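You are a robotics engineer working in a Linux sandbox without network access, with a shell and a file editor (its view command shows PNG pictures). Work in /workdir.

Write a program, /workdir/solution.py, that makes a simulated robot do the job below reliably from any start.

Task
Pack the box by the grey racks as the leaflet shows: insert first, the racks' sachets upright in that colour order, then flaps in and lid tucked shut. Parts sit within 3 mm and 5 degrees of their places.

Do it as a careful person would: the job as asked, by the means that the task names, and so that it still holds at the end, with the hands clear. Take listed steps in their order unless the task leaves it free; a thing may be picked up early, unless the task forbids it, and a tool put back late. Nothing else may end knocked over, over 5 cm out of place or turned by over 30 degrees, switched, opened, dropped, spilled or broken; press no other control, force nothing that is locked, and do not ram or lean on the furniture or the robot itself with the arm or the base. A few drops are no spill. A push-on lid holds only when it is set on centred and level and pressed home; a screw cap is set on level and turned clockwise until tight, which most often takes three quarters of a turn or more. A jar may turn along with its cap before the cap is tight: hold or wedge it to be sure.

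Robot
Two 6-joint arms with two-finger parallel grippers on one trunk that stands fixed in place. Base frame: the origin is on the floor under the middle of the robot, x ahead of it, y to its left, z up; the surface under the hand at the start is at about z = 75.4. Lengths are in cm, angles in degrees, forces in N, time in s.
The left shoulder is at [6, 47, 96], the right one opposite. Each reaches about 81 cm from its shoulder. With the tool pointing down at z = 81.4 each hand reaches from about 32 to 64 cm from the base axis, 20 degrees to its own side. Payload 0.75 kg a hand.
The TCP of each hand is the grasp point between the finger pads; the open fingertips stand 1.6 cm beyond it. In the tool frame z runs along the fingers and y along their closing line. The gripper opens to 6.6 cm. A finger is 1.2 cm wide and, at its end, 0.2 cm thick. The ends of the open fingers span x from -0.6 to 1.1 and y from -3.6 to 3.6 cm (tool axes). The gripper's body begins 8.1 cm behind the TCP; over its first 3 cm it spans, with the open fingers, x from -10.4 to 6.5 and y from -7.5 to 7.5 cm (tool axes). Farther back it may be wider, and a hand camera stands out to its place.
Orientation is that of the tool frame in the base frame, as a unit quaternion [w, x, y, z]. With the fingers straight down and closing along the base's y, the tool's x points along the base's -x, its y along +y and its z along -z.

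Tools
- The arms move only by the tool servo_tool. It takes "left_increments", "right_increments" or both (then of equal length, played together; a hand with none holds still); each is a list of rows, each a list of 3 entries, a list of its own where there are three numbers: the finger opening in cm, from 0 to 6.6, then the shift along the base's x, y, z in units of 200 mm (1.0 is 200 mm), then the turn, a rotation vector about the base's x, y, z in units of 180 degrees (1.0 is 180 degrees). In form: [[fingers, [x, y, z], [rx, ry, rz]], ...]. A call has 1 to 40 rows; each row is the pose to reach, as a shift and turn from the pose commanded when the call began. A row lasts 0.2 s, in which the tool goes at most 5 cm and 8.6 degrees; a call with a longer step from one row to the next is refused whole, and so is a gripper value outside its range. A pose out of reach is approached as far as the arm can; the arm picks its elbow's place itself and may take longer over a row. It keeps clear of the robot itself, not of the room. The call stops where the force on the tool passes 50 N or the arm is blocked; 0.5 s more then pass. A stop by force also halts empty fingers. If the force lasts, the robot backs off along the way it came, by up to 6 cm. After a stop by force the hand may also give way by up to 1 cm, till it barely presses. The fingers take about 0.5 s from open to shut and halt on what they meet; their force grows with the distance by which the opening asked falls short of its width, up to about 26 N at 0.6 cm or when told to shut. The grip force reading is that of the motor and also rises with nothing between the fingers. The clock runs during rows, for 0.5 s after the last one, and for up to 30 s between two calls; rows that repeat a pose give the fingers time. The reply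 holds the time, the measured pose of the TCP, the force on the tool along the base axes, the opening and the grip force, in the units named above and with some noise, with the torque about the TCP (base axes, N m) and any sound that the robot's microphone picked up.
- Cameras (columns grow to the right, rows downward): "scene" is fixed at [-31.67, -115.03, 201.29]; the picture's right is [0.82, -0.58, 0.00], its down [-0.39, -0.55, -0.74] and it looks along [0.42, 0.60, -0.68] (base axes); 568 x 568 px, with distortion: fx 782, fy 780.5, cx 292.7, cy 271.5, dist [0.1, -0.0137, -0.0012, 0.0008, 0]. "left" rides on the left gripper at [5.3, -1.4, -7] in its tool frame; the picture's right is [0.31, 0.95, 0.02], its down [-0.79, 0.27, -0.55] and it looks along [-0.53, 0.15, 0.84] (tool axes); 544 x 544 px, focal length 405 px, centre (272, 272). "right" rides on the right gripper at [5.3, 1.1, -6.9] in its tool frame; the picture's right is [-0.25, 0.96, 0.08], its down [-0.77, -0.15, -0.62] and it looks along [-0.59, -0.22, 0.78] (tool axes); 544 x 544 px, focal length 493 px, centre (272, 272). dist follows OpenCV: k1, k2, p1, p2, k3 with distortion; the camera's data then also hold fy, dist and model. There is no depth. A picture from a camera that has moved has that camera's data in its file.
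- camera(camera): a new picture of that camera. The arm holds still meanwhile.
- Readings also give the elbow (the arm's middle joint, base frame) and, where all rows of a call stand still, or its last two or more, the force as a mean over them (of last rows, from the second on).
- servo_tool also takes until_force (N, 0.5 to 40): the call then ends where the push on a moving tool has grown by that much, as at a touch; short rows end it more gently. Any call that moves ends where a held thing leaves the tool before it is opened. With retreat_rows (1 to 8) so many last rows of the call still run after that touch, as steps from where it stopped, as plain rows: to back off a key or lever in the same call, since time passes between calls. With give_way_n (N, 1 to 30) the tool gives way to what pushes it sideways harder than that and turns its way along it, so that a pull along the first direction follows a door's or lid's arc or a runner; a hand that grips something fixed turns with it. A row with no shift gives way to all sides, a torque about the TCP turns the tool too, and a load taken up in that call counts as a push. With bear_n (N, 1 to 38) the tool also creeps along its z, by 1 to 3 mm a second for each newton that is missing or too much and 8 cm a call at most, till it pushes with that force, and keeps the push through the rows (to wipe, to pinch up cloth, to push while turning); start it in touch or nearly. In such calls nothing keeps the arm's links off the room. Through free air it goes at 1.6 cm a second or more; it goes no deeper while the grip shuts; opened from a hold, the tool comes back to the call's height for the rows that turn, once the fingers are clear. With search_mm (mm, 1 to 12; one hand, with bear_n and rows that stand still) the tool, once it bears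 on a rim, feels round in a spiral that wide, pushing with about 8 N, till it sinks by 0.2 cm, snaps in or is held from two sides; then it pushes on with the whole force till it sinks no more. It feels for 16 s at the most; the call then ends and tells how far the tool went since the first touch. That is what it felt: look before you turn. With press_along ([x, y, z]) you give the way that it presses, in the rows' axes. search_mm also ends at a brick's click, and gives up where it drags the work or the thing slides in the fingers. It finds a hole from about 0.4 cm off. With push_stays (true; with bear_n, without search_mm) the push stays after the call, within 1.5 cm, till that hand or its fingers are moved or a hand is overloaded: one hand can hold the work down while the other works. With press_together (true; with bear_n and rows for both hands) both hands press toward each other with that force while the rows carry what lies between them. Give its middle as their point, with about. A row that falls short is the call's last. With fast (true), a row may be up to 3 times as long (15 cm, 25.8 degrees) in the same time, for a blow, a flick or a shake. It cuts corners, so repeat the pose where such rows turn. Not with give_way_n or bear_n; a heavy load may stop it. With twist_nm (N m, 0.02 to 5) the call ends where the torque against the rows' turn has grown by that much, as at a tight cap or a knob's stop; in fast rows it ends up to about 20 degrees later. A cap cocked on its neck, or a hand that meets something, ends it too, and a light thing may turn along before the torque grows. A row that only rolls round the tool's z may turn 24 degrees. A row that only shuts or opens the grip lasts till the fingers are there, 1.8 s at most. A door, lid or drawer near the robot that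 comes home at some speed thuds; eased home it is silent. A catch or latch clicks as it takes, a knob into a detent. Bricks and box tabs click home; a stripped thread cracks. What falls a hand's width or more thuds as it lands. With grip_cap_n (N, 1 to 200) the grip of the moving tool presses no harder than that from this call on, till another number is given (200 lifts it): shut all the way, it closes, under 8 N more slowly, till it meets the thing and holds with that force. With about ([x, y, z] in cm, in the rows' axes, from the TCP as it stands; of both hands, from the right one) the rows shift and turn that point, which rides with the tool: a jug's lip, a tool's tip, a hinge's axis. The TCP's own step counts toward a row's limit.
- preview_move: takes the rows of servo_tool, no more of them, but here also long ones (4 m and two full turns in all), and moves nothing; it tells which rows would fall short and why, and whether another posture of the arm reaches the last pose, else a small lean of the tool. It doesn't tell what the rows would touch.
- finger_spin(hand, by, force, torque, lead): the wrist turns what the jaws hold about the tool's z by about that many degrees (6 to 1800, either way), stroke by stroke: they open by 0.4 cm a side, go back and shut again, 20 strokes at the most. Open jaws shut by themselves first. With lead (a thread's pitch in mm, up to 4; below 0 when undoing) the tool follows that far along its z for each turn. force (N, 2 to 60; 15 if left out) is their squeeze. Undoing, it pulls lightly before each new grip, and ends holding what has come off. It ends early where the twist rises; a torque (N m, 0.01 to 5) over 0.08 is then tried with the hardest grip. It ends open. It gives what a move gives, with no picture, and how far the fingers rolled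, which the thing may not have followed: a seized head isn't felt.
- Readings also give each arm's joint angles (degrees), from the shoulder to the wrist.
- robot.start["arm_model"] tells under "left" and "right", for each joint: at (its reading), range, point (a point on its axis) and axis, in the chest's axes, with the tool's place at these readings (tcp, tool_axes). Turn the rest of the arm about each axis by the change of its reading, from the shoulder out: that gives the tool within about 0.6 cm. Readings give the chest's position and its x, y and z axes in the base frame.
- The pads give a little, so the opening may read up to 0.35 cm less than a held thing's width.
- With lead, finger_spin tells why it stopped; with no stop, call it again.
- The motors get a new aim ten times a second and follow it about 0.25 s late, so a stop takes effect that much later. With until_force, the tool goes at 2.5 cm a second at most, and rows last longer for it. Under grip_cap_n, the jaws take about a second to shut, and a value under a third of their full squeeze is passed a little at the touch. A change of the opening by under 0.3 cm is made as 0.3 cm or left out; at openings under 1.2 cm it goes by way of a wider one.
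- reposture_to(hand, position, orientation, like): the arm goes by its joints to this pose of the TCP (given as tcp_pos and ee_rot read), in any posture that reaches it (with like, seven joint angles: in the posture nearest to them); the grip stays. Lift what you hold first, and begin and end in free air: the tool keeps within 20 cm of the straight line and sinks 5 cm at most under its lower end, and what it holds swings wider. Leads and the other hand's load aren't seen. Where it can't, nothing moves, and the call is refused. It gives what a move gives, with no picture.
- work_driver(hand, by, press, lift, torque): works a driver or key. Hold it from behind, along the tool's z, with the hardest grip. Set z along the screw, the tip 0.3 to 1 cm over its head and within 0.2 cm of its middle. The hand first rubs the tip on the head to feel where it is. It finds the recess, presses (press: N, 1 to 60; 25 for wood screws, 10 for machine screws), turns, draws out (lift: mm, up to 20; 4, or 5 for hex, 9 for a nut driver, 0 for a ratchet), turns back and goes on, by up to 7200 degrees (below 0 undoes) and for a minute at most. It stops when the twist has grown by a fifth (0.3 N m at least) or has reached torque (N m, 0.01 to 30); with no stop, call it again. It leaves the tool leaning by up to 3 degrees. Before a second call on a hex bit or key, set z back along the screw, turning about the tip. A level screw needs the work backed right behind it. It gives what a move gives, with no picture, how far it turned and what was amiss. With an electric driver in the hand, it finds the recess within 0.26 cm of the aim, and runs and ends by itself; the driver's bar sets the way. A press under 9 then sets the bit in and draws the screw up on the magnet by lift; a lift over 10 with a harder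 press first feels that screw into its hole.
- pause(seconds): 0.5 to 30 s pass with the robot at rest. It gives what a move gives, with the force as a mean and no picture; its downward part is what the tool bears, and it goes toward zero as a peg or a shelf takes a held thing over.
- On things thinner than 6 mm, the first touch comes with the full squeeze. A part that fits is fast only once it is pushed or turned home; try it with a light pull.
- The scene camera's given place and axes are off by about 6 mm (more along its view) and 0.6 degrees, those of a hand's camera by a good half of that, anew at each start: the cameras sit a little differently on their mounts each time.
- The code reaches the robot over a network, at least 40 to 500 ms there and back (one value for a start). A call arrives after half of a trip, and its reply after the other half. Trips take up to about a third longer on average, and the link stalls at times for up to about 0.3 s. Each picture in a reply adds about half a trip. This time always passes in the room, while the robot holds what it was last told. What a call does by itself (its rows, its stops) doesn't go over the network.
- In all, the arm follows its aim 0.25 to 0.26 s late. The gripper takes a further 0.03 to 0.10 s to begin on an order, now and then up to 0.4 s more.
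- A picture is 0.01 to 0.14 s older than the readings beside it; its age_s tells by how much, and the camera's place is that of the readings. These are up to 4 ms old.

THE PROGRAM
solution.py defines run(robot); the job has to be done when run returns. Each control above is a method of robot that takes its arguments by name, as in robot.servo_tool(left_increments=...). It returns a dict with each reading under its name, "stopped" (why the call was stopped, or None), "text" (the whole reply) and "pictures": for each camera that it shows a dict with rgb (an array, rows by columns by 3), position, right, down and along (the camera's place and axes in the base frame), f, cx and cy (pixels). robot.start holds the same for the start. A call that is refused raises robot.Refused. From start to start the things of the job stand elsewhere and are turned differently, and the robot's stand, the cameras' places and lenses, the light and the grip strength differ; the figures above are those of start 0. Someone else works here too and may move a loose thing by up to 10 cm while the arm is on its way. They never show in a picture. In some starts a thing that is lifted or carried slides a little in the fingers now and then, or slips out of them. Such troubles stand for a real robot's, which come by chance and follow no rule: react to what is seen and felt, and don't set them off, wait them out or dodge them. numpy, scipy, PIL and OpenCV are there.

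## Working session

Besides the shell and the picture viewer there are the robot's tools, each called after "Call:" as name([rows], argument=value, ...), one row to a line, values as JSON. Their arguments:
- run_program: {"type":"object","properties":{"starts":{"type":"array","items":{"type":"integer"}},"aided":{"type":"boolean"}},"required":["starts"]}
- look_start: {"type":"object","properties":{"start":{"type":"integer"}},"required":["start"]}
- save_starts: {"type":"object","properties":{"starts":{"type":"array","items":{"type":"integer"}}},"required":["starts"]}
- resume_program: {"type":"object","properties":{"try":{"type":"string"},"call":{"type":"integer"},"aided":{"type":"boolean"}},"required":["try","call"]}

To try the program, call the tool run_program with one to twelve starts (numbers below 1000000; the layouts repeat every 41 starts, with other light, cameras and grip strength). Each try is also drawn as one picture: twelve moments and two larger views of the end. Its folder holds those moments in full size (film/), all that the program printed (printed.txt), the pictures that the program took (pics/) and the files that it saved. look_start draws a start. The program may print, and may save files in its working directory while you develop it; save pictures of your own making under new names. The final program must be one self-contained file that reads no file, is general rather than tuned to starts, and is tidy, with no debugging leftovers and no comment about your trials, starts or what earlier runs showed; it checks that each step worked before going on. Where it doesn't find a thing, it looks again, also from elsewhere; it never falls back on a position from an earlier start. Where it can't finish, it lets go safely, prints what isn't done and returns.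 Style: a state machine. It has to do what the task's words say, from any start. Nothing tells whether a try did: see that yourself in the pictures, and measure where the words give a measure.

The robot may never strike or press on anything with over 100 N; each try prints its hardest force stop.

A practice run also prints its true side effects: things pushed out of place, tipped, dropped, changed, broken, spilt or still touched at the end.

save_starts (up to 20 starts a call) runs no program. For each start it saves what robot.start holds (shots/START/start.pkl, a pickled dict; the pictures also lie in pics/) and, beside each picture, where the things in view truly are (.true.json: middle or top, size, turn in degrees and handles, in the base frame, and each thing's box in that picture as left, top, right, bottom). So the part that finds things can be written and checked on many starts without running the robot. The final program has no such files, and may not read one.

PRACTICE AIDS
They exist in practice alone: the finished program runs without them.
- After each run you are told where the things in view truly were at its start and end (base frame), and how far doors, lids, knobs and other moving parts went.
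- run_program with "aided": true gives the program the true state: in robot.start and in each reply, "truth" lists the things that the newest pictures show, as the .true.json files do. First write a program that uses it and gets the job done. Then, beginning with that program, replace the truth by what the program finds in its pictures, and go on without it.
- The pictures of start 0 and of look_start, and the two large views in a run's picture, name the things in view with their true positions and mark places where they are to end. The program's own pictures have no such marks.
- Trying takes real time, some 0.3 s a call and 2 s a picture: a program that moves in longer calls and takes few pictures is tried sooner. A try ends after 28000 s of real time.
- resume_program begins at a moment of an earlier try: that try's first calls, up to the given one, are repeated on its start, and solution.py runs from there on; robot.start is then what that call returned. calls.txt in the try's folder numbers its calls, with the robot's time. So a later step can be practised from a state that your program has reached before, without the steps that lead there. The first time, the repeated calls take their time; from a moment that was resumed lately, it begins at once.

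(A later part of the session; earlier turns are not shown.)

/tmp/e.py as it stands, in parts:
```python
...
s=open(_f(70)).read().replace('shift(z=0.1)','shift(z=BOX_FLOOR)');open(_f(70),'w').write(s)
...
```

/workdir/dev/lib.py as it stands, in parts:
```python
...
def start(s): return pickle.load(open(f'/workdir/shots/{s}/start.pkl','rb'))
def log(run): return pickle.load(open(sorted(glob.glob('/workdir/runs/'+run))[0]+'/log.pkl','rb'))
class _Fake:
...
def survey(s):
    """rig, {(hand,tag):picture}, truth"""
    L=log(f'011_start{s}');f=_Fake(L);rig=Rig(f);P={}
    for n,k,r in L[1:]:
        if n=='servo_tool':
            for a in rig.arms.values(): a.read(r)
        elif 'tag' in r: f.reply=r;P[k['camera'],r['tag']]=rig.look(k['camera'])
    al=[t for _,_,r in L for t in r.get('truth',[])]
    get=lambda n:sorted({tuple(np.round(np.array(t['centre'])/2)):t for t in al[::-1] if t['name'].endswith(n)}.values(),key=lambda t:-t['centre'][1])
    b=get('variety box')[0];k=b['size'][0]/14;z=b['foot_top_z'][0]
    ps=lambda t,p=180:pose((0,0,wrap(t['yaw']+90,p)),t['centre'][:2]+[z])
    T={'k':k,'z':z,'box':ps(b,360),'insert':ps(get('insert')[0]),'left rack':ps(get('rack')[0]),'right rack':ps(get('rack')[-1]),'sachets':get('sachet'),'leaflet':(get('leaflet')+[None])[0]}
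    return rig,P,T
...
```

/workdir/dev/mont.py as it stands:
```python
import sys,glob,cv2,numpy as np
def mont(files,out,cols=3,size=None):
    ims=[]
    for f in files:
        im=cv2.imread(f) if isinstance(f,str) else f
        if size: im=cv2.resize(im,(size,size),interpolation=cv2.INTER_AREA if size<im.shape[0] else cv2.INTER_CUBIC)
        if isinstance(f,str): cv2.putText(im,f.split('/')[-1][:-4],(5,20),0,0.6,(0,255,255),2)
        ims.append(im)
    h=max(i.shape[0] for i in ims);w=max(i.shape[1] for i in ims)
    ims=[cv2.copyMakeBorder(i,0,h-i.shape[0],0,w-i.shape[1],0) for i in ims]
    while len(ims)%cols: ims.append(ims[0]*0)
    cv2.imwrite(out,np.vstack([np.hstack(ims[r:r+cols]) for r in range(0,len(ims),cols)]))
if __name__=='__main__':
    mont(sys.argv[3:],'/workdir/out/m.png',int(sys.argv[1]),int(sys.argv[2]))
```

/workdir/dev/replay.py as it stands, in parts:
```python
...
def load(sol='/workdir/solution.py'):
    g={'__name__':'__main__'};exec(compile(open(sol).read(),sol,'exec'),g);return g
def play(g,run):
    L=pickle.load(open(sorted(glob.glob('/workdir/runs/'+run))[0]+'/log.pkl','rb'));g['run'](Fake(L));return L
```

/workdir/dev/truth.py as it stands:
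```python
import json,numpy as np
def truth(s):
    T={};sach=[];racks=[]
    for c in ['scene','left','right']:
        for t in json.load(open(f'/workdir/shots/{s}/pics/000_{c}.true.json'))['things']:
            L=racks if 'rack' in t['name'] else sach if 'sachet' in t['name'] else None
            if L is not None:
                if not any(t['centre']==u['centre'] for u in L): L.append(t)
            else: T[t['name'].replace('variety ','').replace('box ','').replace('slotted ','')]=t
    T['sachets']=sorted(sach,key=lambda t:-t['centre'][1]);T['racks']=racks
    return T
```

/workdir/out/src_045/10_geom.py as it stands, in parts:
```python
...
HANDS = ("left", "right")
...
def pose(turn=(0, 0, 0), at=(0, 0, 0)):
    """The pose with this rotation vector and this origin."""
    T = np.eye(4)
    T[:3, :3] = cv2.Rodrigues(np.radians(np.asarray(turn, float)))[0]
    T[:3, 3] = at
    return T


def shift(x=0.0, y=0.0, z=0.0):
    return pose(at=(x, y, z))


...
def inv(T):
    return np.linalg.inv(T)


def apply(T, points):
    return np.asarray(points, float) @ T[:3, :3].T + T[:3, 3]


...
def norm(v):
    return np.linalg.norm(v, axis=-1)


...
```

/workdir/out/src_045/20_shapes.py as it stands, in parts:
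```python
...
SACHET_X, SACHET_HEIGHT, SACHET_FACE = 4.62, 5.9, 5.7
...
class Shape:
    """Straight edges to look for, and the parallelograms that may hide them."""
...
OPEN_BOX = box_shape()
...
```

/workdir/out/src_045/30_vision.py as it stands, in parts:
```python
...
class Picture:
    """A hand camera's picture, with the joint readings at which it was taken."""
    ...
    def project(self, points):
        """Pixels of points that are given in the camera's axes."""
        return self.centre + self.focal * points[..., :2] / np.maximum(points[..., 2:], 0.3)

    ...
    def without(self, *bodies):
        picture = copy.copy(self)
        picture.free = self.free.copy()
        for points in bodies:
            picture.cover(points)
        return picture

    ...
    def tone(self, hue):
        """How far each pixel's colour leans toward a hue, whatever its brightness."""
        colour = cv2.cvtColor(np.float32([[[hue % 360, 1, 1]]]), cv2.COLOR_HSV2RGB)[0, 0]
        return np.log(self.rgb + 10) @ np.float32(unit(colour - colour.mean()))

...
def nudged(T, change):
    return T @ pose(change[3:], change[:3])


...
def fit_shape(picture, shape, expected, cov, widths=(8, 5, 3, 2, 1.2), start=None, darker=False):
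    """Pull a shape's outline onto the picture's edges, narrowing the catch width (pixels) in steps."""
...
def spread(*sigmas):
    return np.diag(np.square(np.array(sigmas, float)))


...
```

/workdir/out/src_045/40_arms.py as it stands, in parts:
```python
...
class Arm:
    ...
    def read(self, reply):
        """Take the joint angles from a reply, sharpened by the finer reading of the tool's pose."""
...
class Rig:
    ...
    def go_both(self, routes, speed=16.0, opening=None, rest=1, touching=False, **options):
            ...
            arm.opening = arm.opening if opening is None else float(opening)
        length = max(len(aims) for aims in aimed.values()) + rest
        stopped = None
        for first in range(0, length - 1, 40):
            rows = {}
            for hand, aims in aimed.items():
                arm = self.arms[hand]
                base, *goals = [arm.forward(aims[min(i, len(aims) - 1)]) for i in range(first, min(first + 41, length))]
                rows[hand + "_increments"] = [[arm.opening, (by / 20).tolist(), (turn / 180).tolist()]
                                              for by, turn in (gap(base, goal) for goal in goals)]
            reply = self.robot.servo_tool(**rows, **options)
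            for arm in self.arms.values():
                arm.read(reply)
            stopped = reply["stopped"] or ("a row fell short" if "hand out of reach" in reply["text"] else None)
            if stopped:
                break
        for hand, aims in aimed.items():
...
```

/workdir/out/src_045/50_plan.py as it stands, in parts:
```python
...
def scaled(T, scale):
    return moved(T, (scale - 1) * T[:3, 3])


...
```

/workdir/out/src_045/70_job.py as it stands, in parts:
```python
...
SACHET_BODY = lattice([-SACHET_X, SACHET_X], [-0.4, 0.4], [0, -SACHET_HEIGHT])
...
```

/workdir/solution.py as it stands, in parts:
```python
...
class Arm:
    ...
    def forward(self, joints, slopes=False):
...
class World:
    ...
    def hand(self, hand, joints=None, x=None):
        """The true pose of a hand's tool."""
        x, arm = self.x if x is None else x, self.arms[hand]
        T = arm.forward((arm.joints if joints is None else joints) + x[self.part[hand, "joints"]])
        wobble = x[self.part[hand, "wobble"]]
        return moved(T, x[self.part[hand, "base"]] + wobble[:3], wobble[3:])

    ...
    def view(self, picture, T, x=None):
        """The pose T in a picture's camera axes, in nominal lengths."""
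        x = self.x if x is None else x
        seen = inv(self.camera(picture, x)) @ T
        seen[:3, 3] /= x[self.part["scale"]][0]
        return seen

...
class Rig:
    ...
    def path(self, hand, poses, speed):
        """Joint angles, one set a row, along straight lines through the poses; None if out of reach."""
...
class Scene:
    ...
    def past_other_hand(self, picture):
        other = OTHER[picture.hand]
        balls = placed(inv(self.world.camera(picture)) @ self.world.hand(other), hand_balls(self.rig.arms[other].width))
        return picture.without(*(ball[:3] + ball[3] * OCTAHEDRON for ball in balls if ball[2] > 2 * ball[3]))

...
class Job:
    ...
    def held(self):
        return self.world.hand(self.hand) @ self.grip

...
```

View /workdir/out/m.png

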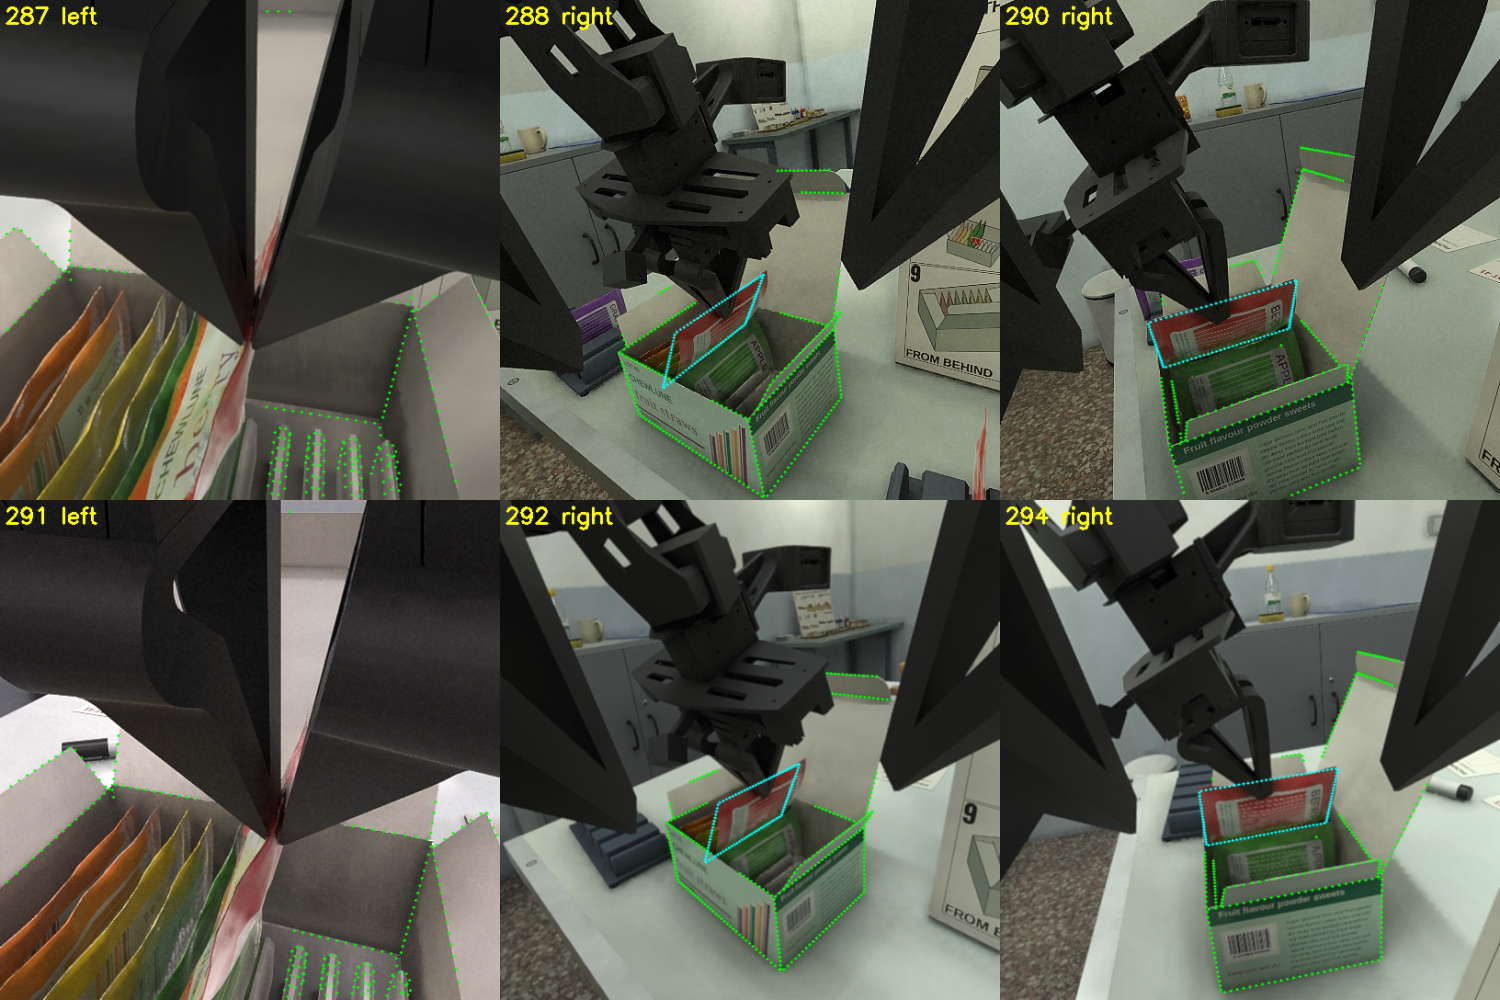

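```bash
cd /workdir && cat > dev/an15.py <<'E'
exec(open('dev/lib.py').read())
run,a,b,name=sys.argv[1],int(sys.argv[2]),int(sys.argv[3]),sys.argv[4]
L=log(run);B=None
for i,(n,k,r) in enumerate(L[:b+1]):
    for t in r.get('truth',[]):
        if t['name'].endswith('variety box'): kk=t['size'][0]/14;B=pose((0,0,t['yaw']+90),t['centre'])@shift(z=-3.3*kk)
    if i<a: continue
    ts=[t for t in r.get('truth',[]) if name in t['name'] and t['name'].endswith('sachet')]
    if not ts: print(i,n);continue
    t=max(ts,key=lambda t:t['centre'][2])
    print(i,n[:3],r.get('time_s'),apply(inv(B),t['centre']),apply(inv(B),t['corners']).round(1).tolist(), apply(inv(B),r['left_tcp_pos']) if 'left_tcp_pos' in r else '', r.get('left_gripper_width'))
print({k:v for k,v in t.items()})
E
python3 dev/an15.py 045_start7 280 295 berry; grep -h "held" runs/045_start*/notes.txt | awk 'NR%3==1' | sed -E 's/.*\[(.*)\]$/\1/' | awk '{printf "%.0f ", $4}'
```

```text
280 ser 429.3 [ -2.47 -18.85   3.77] [[-7.2, -19.7, 1.8], [-7.2, -19.8, 0.8], [2.1, -18.1, 1.8], [2.1, -18.0, 0.8]] [-2.4  22.12  7.48] 2.04
281 ser 431.5 [ -2.47 -18.85   3.77] [[-7.2, -19.7, 1.8], [-7.2, -19.8, 0.8], [2.1, -18.1, 1.8], [2.1, -18.0, 0.8]] [-2.49 22.21  7.27] 0.1
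282 ser 432.9 [-2.89 22.55  6.47] [[-7.6, 22.5, 9.5], [1.8, 22.3, 8.5], [1.8, 22.8, 3.5], [-7.6, 23.1, 3.4]] [-2.55 22.29  9.83] 0.1
283 ser 434.1 [-2.69 22.36 12.97] [[-7.4, 22.4, 16.0], [2.0, 22.2, 16.0], [2.0, 22.7, 10.0], [-7.3, 23.0, 9.9]] [-2.24 22.27 16.37] 0.1
284 ser 437.1 [-2.69 22.36 12.97] [[-7.4, 22.3, 16.0], [2.0, 22.2, 16.0], [2.0, 22.7, 10.0], [-7.4, 23.0, 10.0]] [-2.27 22.26 16.45] 0.1
285 ser 441.1 [ 0.43 -1.89 15.07] [[-4.2, -1.5, 12.0], [-4.4, -2.3, 18.0], [5.1, -1.9, 17.2], [5.2, -1.3, 12.2]] [ 0.67 -2.12 18.54] 0.1
286 ser 443.1 [-0.19 -0.8   8.57] [[-4.9, 0.9, 6.2], [-4.9, -2.0, 11.3], [4.5, -1.8, 11.4], [4.5, 1.0, 6.2]] [ 0.22 -1.73 11.75] 0.1
287 cam None [-0.19 -0.8   8.57] [[-4.9, 0.9, 6.2], [-4.9, -2.0, 11.3], [4.5, -1.9, 11.4], [4.5, 1.0, 6.2]]  None
288 cam None [-0.19 -0.8   8.57] [[-4.9, 0.9, 6.2], [-4.9, -2.0, 11.3], [4.5, -1.9, 11.4], [4.5, 1.0, 6.2]]  None
289 ser 446.2 [-0.19 -0.8   8.57] [[-4.9, 0.9, 6.2], [-4.9, -2.0, 11.3], [4.5, -1.9, 11.4], [4.5, 1.0, 6.2]] [ 0.22 -1.73 11.75] 0.1
290 cam None [-0.19 -0.8   8.57] [[-4.9, 0.9, 6.2], [-4.9, -2.0, 11.3], [4.5, -1.9, 11.4], [4.5, 1.0, 6.2]]  None
291 ser 448.7 [ 0.05 -2.8  11.07] [[-4.7, -2.0, 13.9], [-4.6, -3.6, 8.1], [4.8, -3.3, 8.1], [4.7, -1.7, 13.9]] [ 0.01 -2.   13.74] 0.1
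292 ser 450.4 [ 0.25 -2.6   7.87] [[-4.6, -1.7, 10.7], [-4.4, -3.3, 4.9], [5.0, -3.0, 5.0], [4.8, -1.4, 10.8]] [ 0.06 -1.74 10.6 ] 0.1
293 ser 451.6 [ 0.05 -2.7   5.97] [[-4.8, -1.8, 8.8], [-4.6, -3.4, 3.0], [4.8, -3.1, 3.1], [4.6, -1.5, 8.9]] [-0.13 -1.84  8.72] 0.1
294 cam None [ 0.05 -2.7   5.97] [[-4.8, -1.8, 8.8], [-4.6, -3.4, 3.0], [4.8, -3.2, 3.1], [4.6, -1.6, 8.9]]  None
295 ser 453.0 [-0.05 -2.9   4.17] [[-4.9, -2.0, 7.0], [-4.7, -3.5, 1.2], [4.7, -3.3, 1.3], [4.6, -1.8, 7.1]] [-0.22 -2.02  6.87] 0.1
{'name': 'berry sachet', 'centre': [36.5, -3.0, 79.4], 'corners': [[31.7, -2.0, 82.2], [31.8, -3.5, 76.4], [41.2, -3.5, 76.5], [41.2, -2.0, 82.3]], 'top_z': 82.4}
0 -0 0 -0 0 1 0 0 0 -0 -0 -0 0 -0 -0 0 -0 -0 -0 -0 -0 0 -0 0 -0 -0 -0 1 -2 0 3 2 5 -1 2 -0 2 2 -3 -0 -0 0 1 -1 6 2 4 3 24 3 -22 0 6 6 4 2 1 4 18 3 1 3 
```

```bash
cd /workdir && cat > dev/an16.py <<'E'
exec(open('dev/lib.py').read())
# how far each call's achieved move differs from the commanded one
for d in sorted(glob.glob('runs/'+sys.argv[1])):
    L=pickle.load(open(d+'/log.pkl','rb'));prev=L[0][2];out=[]
    for i,(n,k,r) in enumerate(L[1:],1):
        if n!='servo_tool' or 'refused' in r: continue
        for h in HANDS:
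            want=20*np.array(k[h+'_increments'][-1][1]) if h+'_increments' in k else np.zeros(3)
            e=np.subtract(r[h+'_tcp_pos'],prev[h+'_tcp_pos'])-want
            if norm(e)>float(sys.argv[2]): out.append('%d%s%s'%(i,h[0],e.round(1)))
        prev=r
    print(d[5:],*out)
E
python3 dev/an16.py "045*" 2.0; python3 - <<'E'
exec(open('/workdir/dev/lib.py').read())
L=log('045_start7')
for c in (284,285,286):
    n,k,r=L[c]
    for h in HANDS:
        if h+'_increments' in k: print(c,h,len(k[h+'_increments']),[np.round(20*np.array(x[1]),1).tolist() for x in k[h+'_increments'][-6:]])
    print(r['time_s'],r['left_tcp_pos'],r['left_wrist_force'],r['left_joint angles'],r['right_tcp_pos'],r['right_wrist_force'])
E
```

```text
045_start14 42r[ 0.1  0.3 -2.2]
045_start18 50l[ 0.3 -0.4  2.4] 61l[-0.1 -0.  -2. ] 64l[ 0.4 -0.3  2.3] 76l[-0.4  0.6 -2.7] 92l[-0.4  0.3 -2. ] 101l[-0.2  0.1 -2.1] 102l[ 0.1 -0.2  2.3] 109l[-0.5  0.6 -2.6] 112l[ 0.1 -0.3  2. ] 116l[ 0.4 -0.3  2. ] 128r[-0.4 -0.4 -2. ] 131r[0.3 0.3 2. ] 144r[-0.2 -0.5 -3. ] 147r[0.1 0.1 3.3] 169l[-0.2 -0.1 -2.4] 170l[-0.  -0.1  2.4] 178l[-0.4  0.6 -2.7] 181l[-0.1 -0.4  2.3] 194l[-0.3  0.4 -2.4] 197l[ 0.1 -0.3  2. ] 209l[-0.4  0.4 -2.8] 212l[ 0.1 -0.4  2.8] 234r[-0.  -0.2 -2.3] 235r[0.3 0.1 2.5] 247r[-0.4 -0.6 -2.9] 252r[-0.1  0.4  2.8] 271r[-0.1  0.1  2.1] 277r[-0.5 -0.6 -3.1] 280r[0.3 0.5 2.6] 297l[-0.2  0.2 -2.2] 303l[0.2 0.1 2.7] 309l[-0.3  0.5 -2.8] 314l[-0.  -0.2  2.4] 334r[-0.  -0.3 -2.4] 335r[0.2 0.1 2.4] 342r[-0.4 -0.7 -3.1] 345r[0.1 0.2 2.5] 362l[0.1 0.1 2. ] 367l[-0.3 -0.1 -2.2] 368l[ 0.1 -0.3  2.8] 381l[-0.2  0.4 -2.6] 384l[-0.2 -0.5  2.8] 397r[-0.4 -0.4 -2.1] 400r[0.5 0.3 2.2] 412r[-0.3 -0.5 -2.8] 415r[0.2 0.1 2.5] 453l[ 0.2 -0.1  2.2] 454l[-0.3  0.2 -2. ] 458r[0.6 0.1 2.5] 462r[-0.3 -0.1 -2.7] 469l[-0.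   0.  -2.2] 470l[ 0.5 -0.3  3.4] 473l[-0.3  0.3 -2.8] 475r[ 0.2 -0.2 -2.1] 476r[0.2 0.2 2.5] 482r[-0.3 -0.5 -3. ] 484r[0.8 1.  4.5] 485r[-0.7 -0.7 -4.5] 486r[0.4 0.3 3.5] 491l[0.2 0.1 2.1] 492l[-0.2  0.2 -2.3] 495r[ 0.2 -0.2 -2.1] 496r[0.3 0.4 2.4] 505r[-1.3 -0.6 -5.8] 513l[-0.   0.1 -2.3] 514l[ 0.4 -0.2  3.2] 517l[-0.2  0.4 -2.6] 519r[-0.  -0.1 -2. ] 521r[0.1 0.2 2.3] 526r[-0.6 -0.6 -3.8] 528r[1.3 0.3 4.3] 529r[-1.4 -0.4 -6.1] 530r[0.4 0.3 3.7]
045_start26
045_start34 42r[-0.4 -0.5 -2.2] 45r[-0.2 -0.1 -2.1] 46r[0.6 0.3 2.2] 59l[-0.3  0.2 -2.4] 62l[ 0.5 -0.3  2.1] 70l[-0.2  0.4 -3.3] 71l[ 0.2 -0.4  3.2] 78l[-0.3  0.8 -3.3] 83l[ 0.4 -0.8  2.5] 92r[-0.4 -0.8 -1.8] 107r[-0.2 -0.7 -3.5] 112r[-0.3  0.1  2.1] 131r[-0.1 -0.  -2.4] 132r[0.2 0.1 2.8] 138r[-0.4 -0.7 -3.3] 141r[-0.1  0.5  2.9] 154l[-0.3  0.7 -2. ] 169l[-0.3  0.7 -3.1] 172l[ 0.1 -0.4  2.7] 185l[-0.2  0.7 -2.1] 194l[-0.1  0.1 -2.7] 195l[ 0.3 -0.2  2.7] 202l[-0.4  0.7 -2.9] 205l[ 0.2 -0.4  2.7] 227l[-0.3 -0.2 -2.8] 228l[ 0.  -0.   2.7] 234l[-0.4  0.8 -3.3] 239l[0.  0.1 2.1] 259r[-0.5  0.1 -2.5] 260r[0.2 0.1 2.5] 269r[-0.5 -0.7 -3.1] 272r[0.2 0.6 2.6] 289l[-0.  -0.   2.5] 304l[-0.2  0.6 -3.2] 309l[ 0.1 -0.1  2.4] 329r[-0.2 -0.1 -2.4] 330r[0.1 0.  2.4] 337r[-0.5 -0.5 -2.8] 340r[0.2 0.3 2.4] 344r[0.5 0.3 2. ] 353l[-0.2  0.7 -2.1] 362l[-0.1  0.1 -3.1] 363l[ 0.  -0.1  3.3] 370l[-0.3  0.5 -3.2] 375l[-0.2  0.1  2.3] 386r[-0.4 -0.7 -2.1] 395r[-0.5 -0.  -2.9] 396r[0.2 0.4 2.9] 403r[-0.6 -0.7 -2.8] 406r[0.  0.5 2.4] 419l[-0.4 -0.3 -2.9] 437l[-0.5 -0.4 -3.2] 449l[-0.1 -0.5 -2.2] 450l[ 0.5 -0.4  2.2]
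045_start36 84r[-0.  -0.4 -2.1] 85r[0.4 0.2 2.7] 87r[-0.4 -0.3 -2.1] 88r[0.3 0.6 2.4] 90r[-0.2 -0.2 -2.8] 91r[0.2 0.  2.4] 109l[-0.2  0.2 -2.5] 112l[ 0.7 -0.2  2.3] 113l[-0.2  0.2 -2.3] 116l[-0.3 -0.4  2.2] 119l[-0.2  0.3 -2.8] 121l[ 0.2 -0.2  2.6] 127l[-0.3  0.6 -2.9] 132l[ 0.1 -0.5  2.3] 141r[-0.2 -0.2 -2.1] 144r[0.3 0.2 2. ] 159r[-0.2 -0.5 -3.1] 164r[ 0.  -0.1  2.3] 194r[-0.2 -0.5 -3.4] 199r[-0.3  0.2  2.2] 210l[-0.6  0.5 -2.3] 213l[ 0.2 -0.3  2. ] 219l[-0.2  0.1 -2.4] 220l[ 0.1 -0.2  2.6] 226l[-0.5  0.7 -3.1] 229l[ 0.1 -0.5  2.7] 242l[-0.5  0.5 -2.4] 245l[ 0.4 -0.2  2.4] 251l[-0.1  0.2 -2.7] 252l[ 0.1 -0.2  2.6] 257l[-0.3  0.5 -2.9] 260l[ 0.  -0.4  2.5] 277r[-0.1  0.2 -2.1] 279r[-0.5 -0.2  2.2] 287r[-0.   0.  -2.5] 288r[0.3 0.3 2.6]
045_start4 53l[-0.2  0.3 -2.2] 54l[ 0.3 -0.4  2.5] 56l[-0.4  0.4 -2.8] 57l[ 0.5 -0.6  2.5] 68l[-0.3  0.2 -2.9] 71l[ 0.6 -0.1  2.9] 78l[ 0.   0.5 -3. ] 79l[ 0.1 -0.3  3. ] 85l[-0.2  0.3 -2.8] 98l[-0.5  0.4 -2. ] 107l[-0.2  0.2 -2.3] 108l[ 0.2 -0.1  2.4] 113l[-0.4  0.7 -2.8] 116l[ 0.1 -0.4  2.4] 129r[-0.5 -0.7 -2.2] 151r[-0.3 -0.5 -3.2] 156r[ 0.  -0.1  2.3] 171l[-0.1  0.1 -2.4] 177l[-0.  -0.1  2.3] 183l[-0.6  0.8 -3.5] 186l[ 0.2 -0.1  2.4] 199r[-0.7 -0.3 -2. ] 219r[-0.4 -0.7 -3.5] 222r[0.  0.5 2.8] 235l[-0.5  0.3 -1.9] 239l[-0.3  0.1 -2.4] 245l[ 0.1 -0.1  2.6] 251l[-0.5  0.7 -3. ] 267r[-0.8 -0.5 -2.1] 270r[0.7 0.2 2. ] 282r[-0.2 -0.3 -2.8] 298l[-0.7  0.2 -1.9] 307l[-0.   0.1 -2.7] 308l[-0.  -0.   2.8] 315l[-0.6  0.7 -3.9] 318l[ 0.2 -0.3  2.8] 331r[-0.4 -0.3 -2.4] 334r[0.4 0.2 2.3] 350r[-0.5 -0.6 -3. ] 353r[0.2 0.5 2.7] 370l[-0.4 -0.1 -2.4] 377l[ 0.6 -0.5  3.5] 389r[-0.2 -0.2 -2.5] 392r[ 0.5 -0.   2.9] 402l[-0.1 -0.2 -2.1] 403l[ 0.  -0.1  2.6] 412l[-0.5  0.5 -3.5] 415l[-0.1 -0.3  2.5] 428r[-0.6 -0.6 -2.2] 437r[ 0.3 -0.2  2.1] 448r[-0.3 -0.5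 -2.9] 464l[-0.5 -0.9 -2.9] 468r[-0.2  0.4 -2. ] 470r[ 0.3 -0.1  2.5] 480l[-0.   0.1  2.4] 497l[ 0.2 -0.2  2.2] 498l[-0.3  0.3 -2.2] 500r[-0.4  0.2 -2.1] 501l[ 0.4 -0.3  2.2] 502r[ 0.4 -0.   2.2] 503l[-0.5 -0.1 -2. ] 506r[-0.2 -0.4 -3.2] 510r[0.3 0.6 2.1]
045_start7 39l[ 0.   0.2 -2. ] 40l[ 0.5 -0.2  2.6] 42l[-0.4  0.4 -2. ] 45l[-0.2  0.4 -2.4] 46l[ 0.5 -0.4  2.4] 57l[-0.4  0.2 -2.6] 60l[0.5 0.1 2.3] 67l[-0.4  0.2 -2.9] 68l[ 0.3 -0.4  3. ] 74l[-0.3  0.8 -2.9] 77l[ 0.1 -0.3  2.7] 96l[-0.2  0.3 -2.5] 97l[-0.1 -0.4  2.7] 102l[-0.4  0.7 -2.5] 105l[ 0.2 -0.3  2.2] 127r[-0.2  0.  -2.5] 128r[0.1 0.1 2.8] 135r[-0.2 -0.6 -3.1] 140r[-0.2  0.4  2.7] 160l[-0.2 -0.1 -2.3] 161l[ 0.1 -0.1  2.3] 167l[-0.4  0.7 -2.6] 170l[-0.1 -0.5  2.5] 187r[-0.  -0.1 -2. ] 200r[-0.3 -0.8 -2.8] 203r[-0.   0.4  2.8] 225l[-0.   0.1 -2.6] 226l[ 0.2 -0.1  2.5] 232l[-0.4  0.7 -2.9] 235l[ 0.2 -0.4  2.6] 237l[-0.   0.  -2.2] 239l[ 0.4 -0.5  2.2] 248r[-0.5 -0.7 -1.8] 266r[-0.3 -0.6 -2.8] 269r[0.  0.3 2.4] 273r[0.6 0.4 2.3] 291l[-0.3  0.1 -2.4] 292l[ 0.2 -0.2  2.6] 297l[-0.4  0.9 -3. ] 300l[ 0.2 -0.4  2.7] 331r[-0.4 -0.7 -2.8] 334r[0.1 0.5 2.3] 356l[-0.1  0.1 -3.1] 358l[ 0.2 -0.8  3.2]
045_start8 47r[-0.1 -0.1 -2.4] 48r[0.5 0.4 2.4] 59l[-0.4  0.3 -2.4] 62l[0.5 0.1 2.1] 77l[-0.2  0.3 -2.6] 82l[-0.1 -0.5  2. ] 99l[-0.3 -0.1 -2.1] 100l[ 0.1 -0.2  2.2] 106l[-0.4  0.6 -2.7] 109l[ 0.2 -0.4  2.3] 122l[-0.4  0.7 -2. ] 132l[ 0.  -0.2  2.4] 138l[-0.3  0.5 -2.6] 141l[ 0.1 -0.4  2.4] 154l[-0.3  0.6 -2. ] 163l[-0.2 -0.1 -2.1] 164l[ 0.1 -0.1  2.3] 172l[-0.4  0.7 -2.8] 175l[ 0.2 -0.5  2.5] 203r[-0.3 -0.7 -3.4] 208r[-0.4  0.2  2.3] 228l[-0.2  0.3 -2.9] 229l[-0.1 -0.4  3. ] 234l[-0.3  0.6 -2.9] 237l[ 0.  -0.5  2.6] 270r[-0.4 -0.6 -3. ] 273r[0.2 0.4 2.8] 295l[-0.3  0.1 -2.4] 296l[ 0.2 -0.1  2.6] 303l[-0.4  0.7 -3.1] 308l[-0.3 -0.4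  2.1] 336r[-0.4 -0.8 -3.1] 339r[0.2 0.3 2.5] 341r[-0.1  0.  -2. ] 367r[-0.3 -0.7 -2.9] 370r[0.1 0.5 2.5] 399r[-0.2 -0.6 -2.8] 402r[0.2 0.3 2.6] 406r[0.4 0.3 2. ] 415l[-0.5 -0.5 -2.7] 443l[-0.1  0.3 -2.5] 446l[ 0.2 -0.3  2.1] 447r[0.5 0.1 2. ] 451r[-0.4 -0.4 -2.5] 458l[-0.1  0.2 -2.5] 459l[ 0.3 -0.3  2.9] 460l[-0.3  0.2 -3.1] 463r[-0.1  0.4  2. ] 469r[-0.4 -0.3 -2.9] 471r[0.3 0.2 2.4] 472r[-0.2 -0.7 -3.3] 477l[0.1 0.3 2. ] 479l[-0.1  0.2 -2.6] 480l[ 0.4 -0.4  3.3] 481l[-0.4  0.3 -3.2] 484r[0.2 0.3 2.1] 490r[-0.1 -0.3 -2.8] 492r[0.4 0.3 2.6] 493r[-0.5 -0.6 -3.6] 498l[0.3 0.2 2.2] 500l[-0.1 -0.1 -3.1] 501r[-0.3 -0.3 -2.9] 502l[ 0.5 -0.5  3.5] 503r[0.3 0.2 2.4] 505r[ 0.4  0.5 -2.1] 507r[-0.4 -0.4  2.6] 511r[ 0.6  0.3 -2.2] 513r[-0.5 -0.2  2.6] 520r[ 0.5  0.3 -2.3] 522r[-0.5 -0.3  2.6] 524r[ 0.5  0.2 -2.3] 526r[-0.3 -0.3  2.5] 537r[-0.5 -0.3  2.6] 539r[ 0.3  0.1 -2.6] 541r[-0.3 -0.1  2.7] 543r[ 0.5  0.2 -2.6]
284 right 11 [[0.2, 9.3, -5.5], [0.2, 10.8, -6.4], [0.0, 12.4, -7.2], [0.0, 13.9, -8.1], [-0.0, 15.5, -8.9], [-0.0, 15.5, -8.9]]
437.1 [34.72, 22.2, 91.68] [2.2, -1.0, -8.6] [50.3, 3.5, 0.0, 117.2, -24.1, 50.1, 56.8] [24.63, -15.98, 96.62] [0.7, 1.6, 5.7]
285 left 17 [[1.9, -20.2, 3.1], [2.0, -22.2, 3.0], [2.1, -24.2, 2.9], [2.2, -24.1, 3.2], [2.2, -24.2, 1.2], [2.2, -24.2, 1.2]]
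441.1 [37.23, -2.23, 93.77] [3.2, -6.8, 4.8] [65.7, 46.7, 0.0, 44.1, -24.6, 84.1, 64.5] [24.6, -15.99, 96.57] [-1.2, -0.2, 4.1]
286 left 7 [[-0.1, 0.1, -3.5], [-0.2, 0.1, -4.5], [-0.3, 0.2, -5.4], [-0.3, 0.2, -6.2], [-0.4, 0.2, -7.1], [-0.4, 0.2, -7.1]]
443.1 [36.79, -1.83, 86.98] [-2.0, 7.3, 2.2] [65.9, 50.8, 0.0, 49.0, -24.5, 79.4, 66.4] [24.61, -15.98, 96.56] [-0.8, -0.1, 3.8]
```

```bash
cd /workdir && cat dev/replay.py && cat > dev/an17.py <<'E'
import sys;sys.path.insert(0,'/workdir/dev')
from replay import *
import numpy as np
np.set_printoptions(precision=2,suppress=True,linewidth=200)
g=load('runs/045_start7/solution.py')
A=g['Arm'];o=A.aims
class Stop(BaseException):pass
def aims(s,path):
    r=o(s,path);n=len(g['_REC'].log)
    if n in(283,285,286):
        print(n,'lead0',s.lead,'at',s.joints,'z',s.forward(s.joints)[2,3])
        for p,a in list(zip(path,r[0][-len(path):]))[-5:]: print('   ',p,a-p,s.forward(p)[2,3].round(1),s.forward(a)[2,3].round(1))
    if n>286: raise Stop()
    return r
A.aims=aims
play(g,'045_start7')
E
python3 dev/an17.py 2>&1 | head -30
```

```text
import pickle,glob,numpy as np
class Fake:
    replay=True;Refused=RuntimeError
    def __init__(s,L): s.start=L[0][2];s.it=iter(L[1:])
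    def __getattr__(s,name):
        def call(**k):
            n,_,r=next(s.it);assert n==name,(n,name);return r
        return call
def load(sol='/workdir/solution.py'):
    g={'__name__':'__main__'};exec(compile(open(sol).read(),sol,'exec'),g);return g
def play(g,run):
    L=pickle.load(open(sorted(glob.glob('/workdir/runs/'+run))[0]+'/log.pkl','rb'));g['run'](Fake(L));return L
283 lead0 [-0.07 -0.78 -0.35  0.15  0.15 -0.05] at [ 50.19  10.62 123.11 -29.6   37.49  63.9 ] z 85.063774874572
    [ 50.19   7.75 121.79 -27.37  41.33  61.11] [-0.07 -0.78 -0.35  0.15  0.15 -0.05] 87.2 87.9
    [ 50.2    5.15 120.18 -25.59  45.25  58.75] [-0.07 -0.78 -0.35  0.15  0.15 -0.05] 89.4 90.1
    [ 50.2    2.84 118.27 -24.14  49.21  56.71] [-0.07 -0.78 -0.35  0.15  0.15 -0.05] 91.6 92.3
285 lead0 [-0.07 -0.78 -0.35  0.15  0.15 -0.05] at [ 50.29   3.5  117.24 -24.11  50.12  56.79] z 91.6791104328925
    [ 63.96  35.65  58.57 -23.46  81.16  63.39] [ 0.07  1.23 -0.35 -0.15  0.15  0.12] 96.4 95.5
    [ 64.85  41.34  48.5  -23.59  86.02  62.92] [ 0.07  1.28 -0.35 -0.15  0.15 -0.05] 96.4 95.4
    [ 65.66  48.98  34.43 -23.83  92.8   61.69] [ 0.07  1.32 -0.35 -0.15  0.15 -0.05] 96.4 95.3
    [ 65.66  48.25  39.63 -23.87  88.57  63.14] [ 0.07 -1.32  0.35 -0.15 -0.15  0.05] 94.4 95.6
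    [ 65.66  48.17  43.6  -24.    84.89  64.42] [ 0.07 -1.32  0.35 -0.15 -0.15  0.05] 92.4 93.6
286 lead0 [ 0.07 -1.31  0.35 -0.15 -0.15  0.05] at [ 65.73  46.66  44.1  -24.58  84.13  64.51] z 93.76258346359543
    [ 65.72  46.99  45.13 -24.52  83.2   64.88] [ 0.08  1.32  0.35 -0.21 -0.15  0.05] 92.9 91.4
    [ 65.71  47.39  46.04 -24.47  82.3   65.24] [ 0.1   1.32  0.35  0.15 -0.15  0.05] 92.0 90.5
    [ 65.69  47.83  46.86 -24.41  81.45  65.58] [ 0.11  1.32  0.35  0.15 -0.15  0.05] 91.1 89.6
    [ 65.68  48.33  47.58 -24.36  80.64  65.9 ] [ 0.13  1.32  0.35  0.15 -0.15  0.05] 90.2 88.7
    [ 65.66  48.88  48.21 -24.31  79.87  66.2 ] [ 0.14  1.32  0.35  0.15 -0.15  0.05] 89.3 87.8
}, **how)
           ~~~~~~~~~~~~^^^^^^^^^^^^^^^^^^^^^^
  File "runs/045_start7/solution.py", line 821, in go_both
    aims, leads[hand] = arm.aims(path)
                        ~~~~~~~~^^^^^^
  File "/workdir/dev/an17.py", line 13, in aims
    if n>286: raise Stop()
              ^^^^^^^^^^^^
Stop
```

```bash
cd /workdir && cat > dev/an18.py <<'E'
import sys,pickle;sys.path.insert(0,'/workdir/dev')
from replay import *
run=sys.argv[1]
g=load(f'runs/{run}/solution.py');J=g['Job'];o=J.sight_held;out=[]
inv,apply,norm=g['inv'],g['apply'],g['norm']
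of=g['fit_sachet']
def fs(picture,hue,expected,cov,start,depth=5.9):
    g['_p']=picture,expected,start;return of(picture,hue,expected,cov,start,depth)
g['fit_sachet']=fs
def sh(s,cov,depth=5.9):
    rel0=inv(s.scene.box)@s.held();r=o(s,cov,depth);p,e,st=g['_p'];B,k,_=g['_true_box']()
    a=min((apply(inv(B),t['corners']+[t['centre']]) for t in g['true_things']('sachet')),key=lambda a:norm(a[4]-apply(rel0,[0,0,-3])))
    out.append(dict(run=run,call=len(g['_REC'].log)-1,slot=s.sachet.slot,hand=s.hand,hue=s.sachet.hue,depth=depth,rel0=rel0,rel=inv(s.scene.box)@s.held(),tool=inv(s.scene.box)@s.world.hand(s.hand),
        box=s.world.view(p,s.scene.box),k=s.world.scale,kt=k,true=a,free=p.free,free2=s.scene.past_other_hand(p).free,raw=g['_REC'].log[-1][2]['pictures'][p.hand],pitch=s.pitch))
    return r
J.sight_held=sh
play(g,run);pickle.dump(out,open(f'out/held_{run}.pkl','wb'));print(run,len(out))
E
(for s in 18 34 36; do python3 dev/an18.py 045_start$s | tail -1; done) & (for s in 4 7 8; do python3 dev/an18.py 045_start$s | tail -1; done); wait
```

```text
045_start18 30
045_start4 32
045_start34 30
045_start7 26
045_start8 30
045_start36 12
```

```bash
cd /workdir && cat > dev/an19.py <<'E'
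exec(open('dev/lib.py').read())
D=[d for f in sorted(glob.glob('out/held_04*.pkl')) for d in pickle.load(open(f,'rb'))]
pairs=[(a,b) for a,b in zip(D,D[1:]) if a['depth']>5 and b['depth']>5 and b['call']-a['call']==2 and a['true'][:4,2].min()>6.9]
def pic(d):
    p=Picture(d['raw'],'x',0);p.free=d['free'];return p
for a,b in pairs:
    for d in (a,b):
        d['p']=pic(d);q=copy.copy(d['p']);q.free=d['free2'];T=d['box']@scaled(d['rel'],1/d['k'])
        d['box2']=fit_shape(q.without(apply(T,SACHET_BODY)),OPEN_BOX,d['box'],spread(.1,.1,.1,.3,.3,.3),(3,2,1.2)).pose
def part(lo,hi,H=5.9):
    a,b,c,e=([x,0,z] for x,z in((-SACHET_X,-lo),(-SACHET_X,-hi),(SACHET_X,-hi),(SACHET_X,-lo)))
    return Shape([[a,b],[c,e]]+[[b,c]]*(hi==0)+[[e,a]]*(lo>5),step=.3)
def fit(d,shape,rel,cov,key='box2'):
    p=d['p'];e=d[key]@rel;t=copy.copy(p);t.log=np.dstack([p.tone(d['hue'])*(-.3 if inv(e)[1,3]>0 else .3)]*3)
    f=fit_shape(t,shape,e,cov,(8,5,3,2.5),None,darker=True);return nudged(rel,f.change),f
def tb(d):
    c=d['true'][:4]/d['kt'];m=d['true'][4]/d['kt'];return c[c[:,2]<m[2]-1.4],c[c[:,2]>m[2]+1.4],m
if __name__=='__main__':
  R=[]
  for a,b in pairs:
    rel=scaled(b['rel'],1/b['k']);bot,top,m=tb(b);row=[bot[:,1].mean()-apply(rel,[0,0,-5.9])[1]]
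    r=rel@shift(z=-5.9);sh=part(5.9,3.4);sh=Shape(sh.edges+[0,0,5.9],step=.3);cov=spread(.3,.6,.4,2,3,4)
    for d in (b,a): r,f=fit(d,sh,r,cov);cov=f.cov
    r2=rel;cov=spread(.3,.6,.4,2,3,4)
    for d in (b,a): r2,f2=fit(d,part(2.5,0),r2,cov);cov=f2.cov
    row+=[bot[:,1].mean()-r[1,3],bot[:,2].min()-r[2,3],top[:,1].mean()-r2[1,3],top[:,2].max()-r2[2,3],m[1]-(r[1,3]+r2[1,3])/2,r2[2,3]-r[2,3],np.sqrt(f.cov[1,1]),b['k']/b['kt']*100-100]
    R.append((a['run'][9:],a['hand'][0],row))
  for key in sorted({r[:2] for r in R}):
    x=np.array([r[2] for r in R if r[:2]==key]);print(*key,len(x),np.nanmean(x,0),np.nanstd(x,0)[:2])
  for h in 'lr':
    x=np.array([r[2] for r in R if r[1]==h]);print(h,np.nanmean(x,0),np.nanstd(x,0))
E
python3 dev/an19.py
```

```text
18 l 4 [-0.25 -0.07  0.02 -0.07  0.16  0.02  5.87  0.13 -0.1 ] [0.1  0.11]
18 r 5 [ 0.2   0.11  0.   -0.07  0.21  0.05  5.75  0.14 -0.14] [0.06 0.04]
34 l 2 [ 0.08  0.09  0.35  0.06  0.21 -0.07  6.06  0.16 -0.33] [0.3  0.28]
34 r 5 [ 0.11  0.04 -0.02 -0.12  0.11  0.03  5.77  0.13 -0.37] [0.35 0.31]
36 l 2 [ 0.24 -0.09  0.34 -0.09  0.13 -0.2   6.19  0.13 -0.85] [0.31 0.01]
36 r 2 [ 0.46  0.25 -0.19 -0.11  0.   -0.06  5.69  0.14 -0.81] [0.05 0.04]
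4 l 6 [-0.38 -0.24 -0.16 -0.04  0.12  0.04  5.74  0.13 -0.5 ] [0.34 0.36]
4 r 5 [ 0.34  0.17 -0.11  0.02  0.15 -0.01  5.73  0.17 -0.54] [0.08 0.08]
7 l 3 [-0.04 -0.12  0.18 -0.02  0.05 -0.1   6.07  0.14 -0.48] [0.03 0.11]
7 r 4 [ 0.4   0.23 -0.11 -0.05  0.09 -0.04  5.72  0.14 -0.35] [0.05 0.08]
8 l 3 [ 0.09 -0.03  0.23  0.15  0.01 -0.05  6.1   0.15 -1.02] [0.04 0.09]
8 r 5 [ 0.45  0.26 -0.11 -0.12  0.03 -0.02  5.76  0.15 -0.82] [0.03 0.04]
l [-0.13 -0.11  0.09 -0.01  0.11 -0.04  5.95  0.14 -0.51] [0.32 0.25 0.33 0.11 0.08 0.09 0.29 0.02 0.31]
r [ 0.31  0.17 -0.08 -0.07  0.11 -0.    5.74  0.15 -0.48] [0.21 0.17 0.07 0.16 0.07 0.07 0.05 0.02 0.25]
```

```bash
cd /workdir && cat > dev/an20.py <<'E'
__name__='x';exec(open('dev/an19.py').read())
ims=[]
for a,b in pairs:
    if a['run'].endswith('t4') and a['slot']>3: continue
    rel=scaled(b['rel'],1/b['k']);bot,top,m=tb(b)
    r=rel@shift(z=-5.9);sh=part(5.9,3.4);sh=Shape(sh.edges+[0,0,5.9],step=.3);cov=spread(.3,.6,.4,2,3,4)
    for d in (b,a): r,f=fit(d,sh,r,cov);cov=f.cov
    r2=rel;cov=spread(.3,.3,.4,5,3,4);full=part(5.74,0)
    for d in (b,a): r2,f2=fit(d,full,r2,cov);cov=f2.cov
    y2=apply(r2,[0,0,-5.74])[1]
    if a['hand']=='left':
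        print(a['run'][9:],a['slot'],'free',np.array([bot[:,1].mean()-r[1,3]]),'rigid',np.array([bot[:,1].mean()-y2,m[1]-apply(r2,[0,0,-2.87])[1]]),bot[:,1]-y2)
        if len(ims)<20 and a['run'][9:] in('34','36','7','8'):
          for d in (a,b):
            p=d['p'];T=d['box2']@r2;uv=p.project(apply(T,part(5.74,0).points));S=300;mid=(uv.min(0)+uv.max(0))/2;z=S/(np.ptp(uv,axis=0).max()*1.25);A=np.array([[-z,0,S/2+z*mid[0]],[0,-z,S/2+z*mid[1]]])
            im=cv2.warpAffine(bgr(p),A,(S,S),flags=cv2.INTER_CUBIC);im=(255*(im/np.percentile(im,99.5)).clip(0,1)**.8).astype(np.uint8)
            for u in uv[::2]: cv2.circle(im,tuple(np.rint(A@[*u,1]*8).astype(int).tolist()),7,(255,255,0),-1,cv2.LINE_AA,3)
            for u in p.project(apply(d['box2'],d['true'][:4]/d['kt'])): cv2.circle(im,tuple(np.rint(A@[*u,1]*8).astype(int).tolist()),16,(255,0,255),-1,cv2.LINE_AA,3)
            cv2.putText(im,'%s %d'%(a['run'][9:],a['slot']),(5,18),0,.5,(0,255,255),1);ims.append(im)
mont(ims,'out/m.png',6,270)
E
python3 dev/an20.py
```

```text
18 0 free [0.08] rigid [0.14 0.18] [-0.57  0.84]
18 2 free [-0.17] rigid [-0.08 -0.03] [-0.76  0.6 ]
18 3 free [-0.19] rigid [-0.14  0.08] [ 0.38 -0.67]
18 6 free [-0.01] rigid [-0.13 -0.07] [-0.96  0.71]
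34 2 free [-0.2] rigid [-0.13 -0.04] [-0.65  0.4 ]
34 6 free [0.37] rigid [ 0.47 -0.04] [0.47]
36 2 free [-0.1] rigid [-0.09 -0.2 ] [-0.24  0.05]
36 3 free [-0.07] rigid [0.71 0.05] [0.52 0.9 ]
4 0 free [-0.1] rigid [-0.1   0.01] [-0.66  0.47]
4 2 free [-0.19] rigid [-0.15 -0.05] [-0.72  0.41]
7 0 free [-0.02] rigid [ 0.09 -0.04] [0.07 0.11]
7 2 free [-0.07] rigid [-0.01 -0.12] [-0.28  0.27]
7 4 free [-0.28] rigid [0.55 0.16] [0.32 0.77]
8 0 free [0.09] rigid [0.2  0.04] [0.03 0.37]
8 1 free [-0.1] rigid [ 0.09 -0.02] [-0.23  0.41]
8 2 free [-0.09] rigid [ 0.06 -0.04] [ 0.19 -0.06]
```

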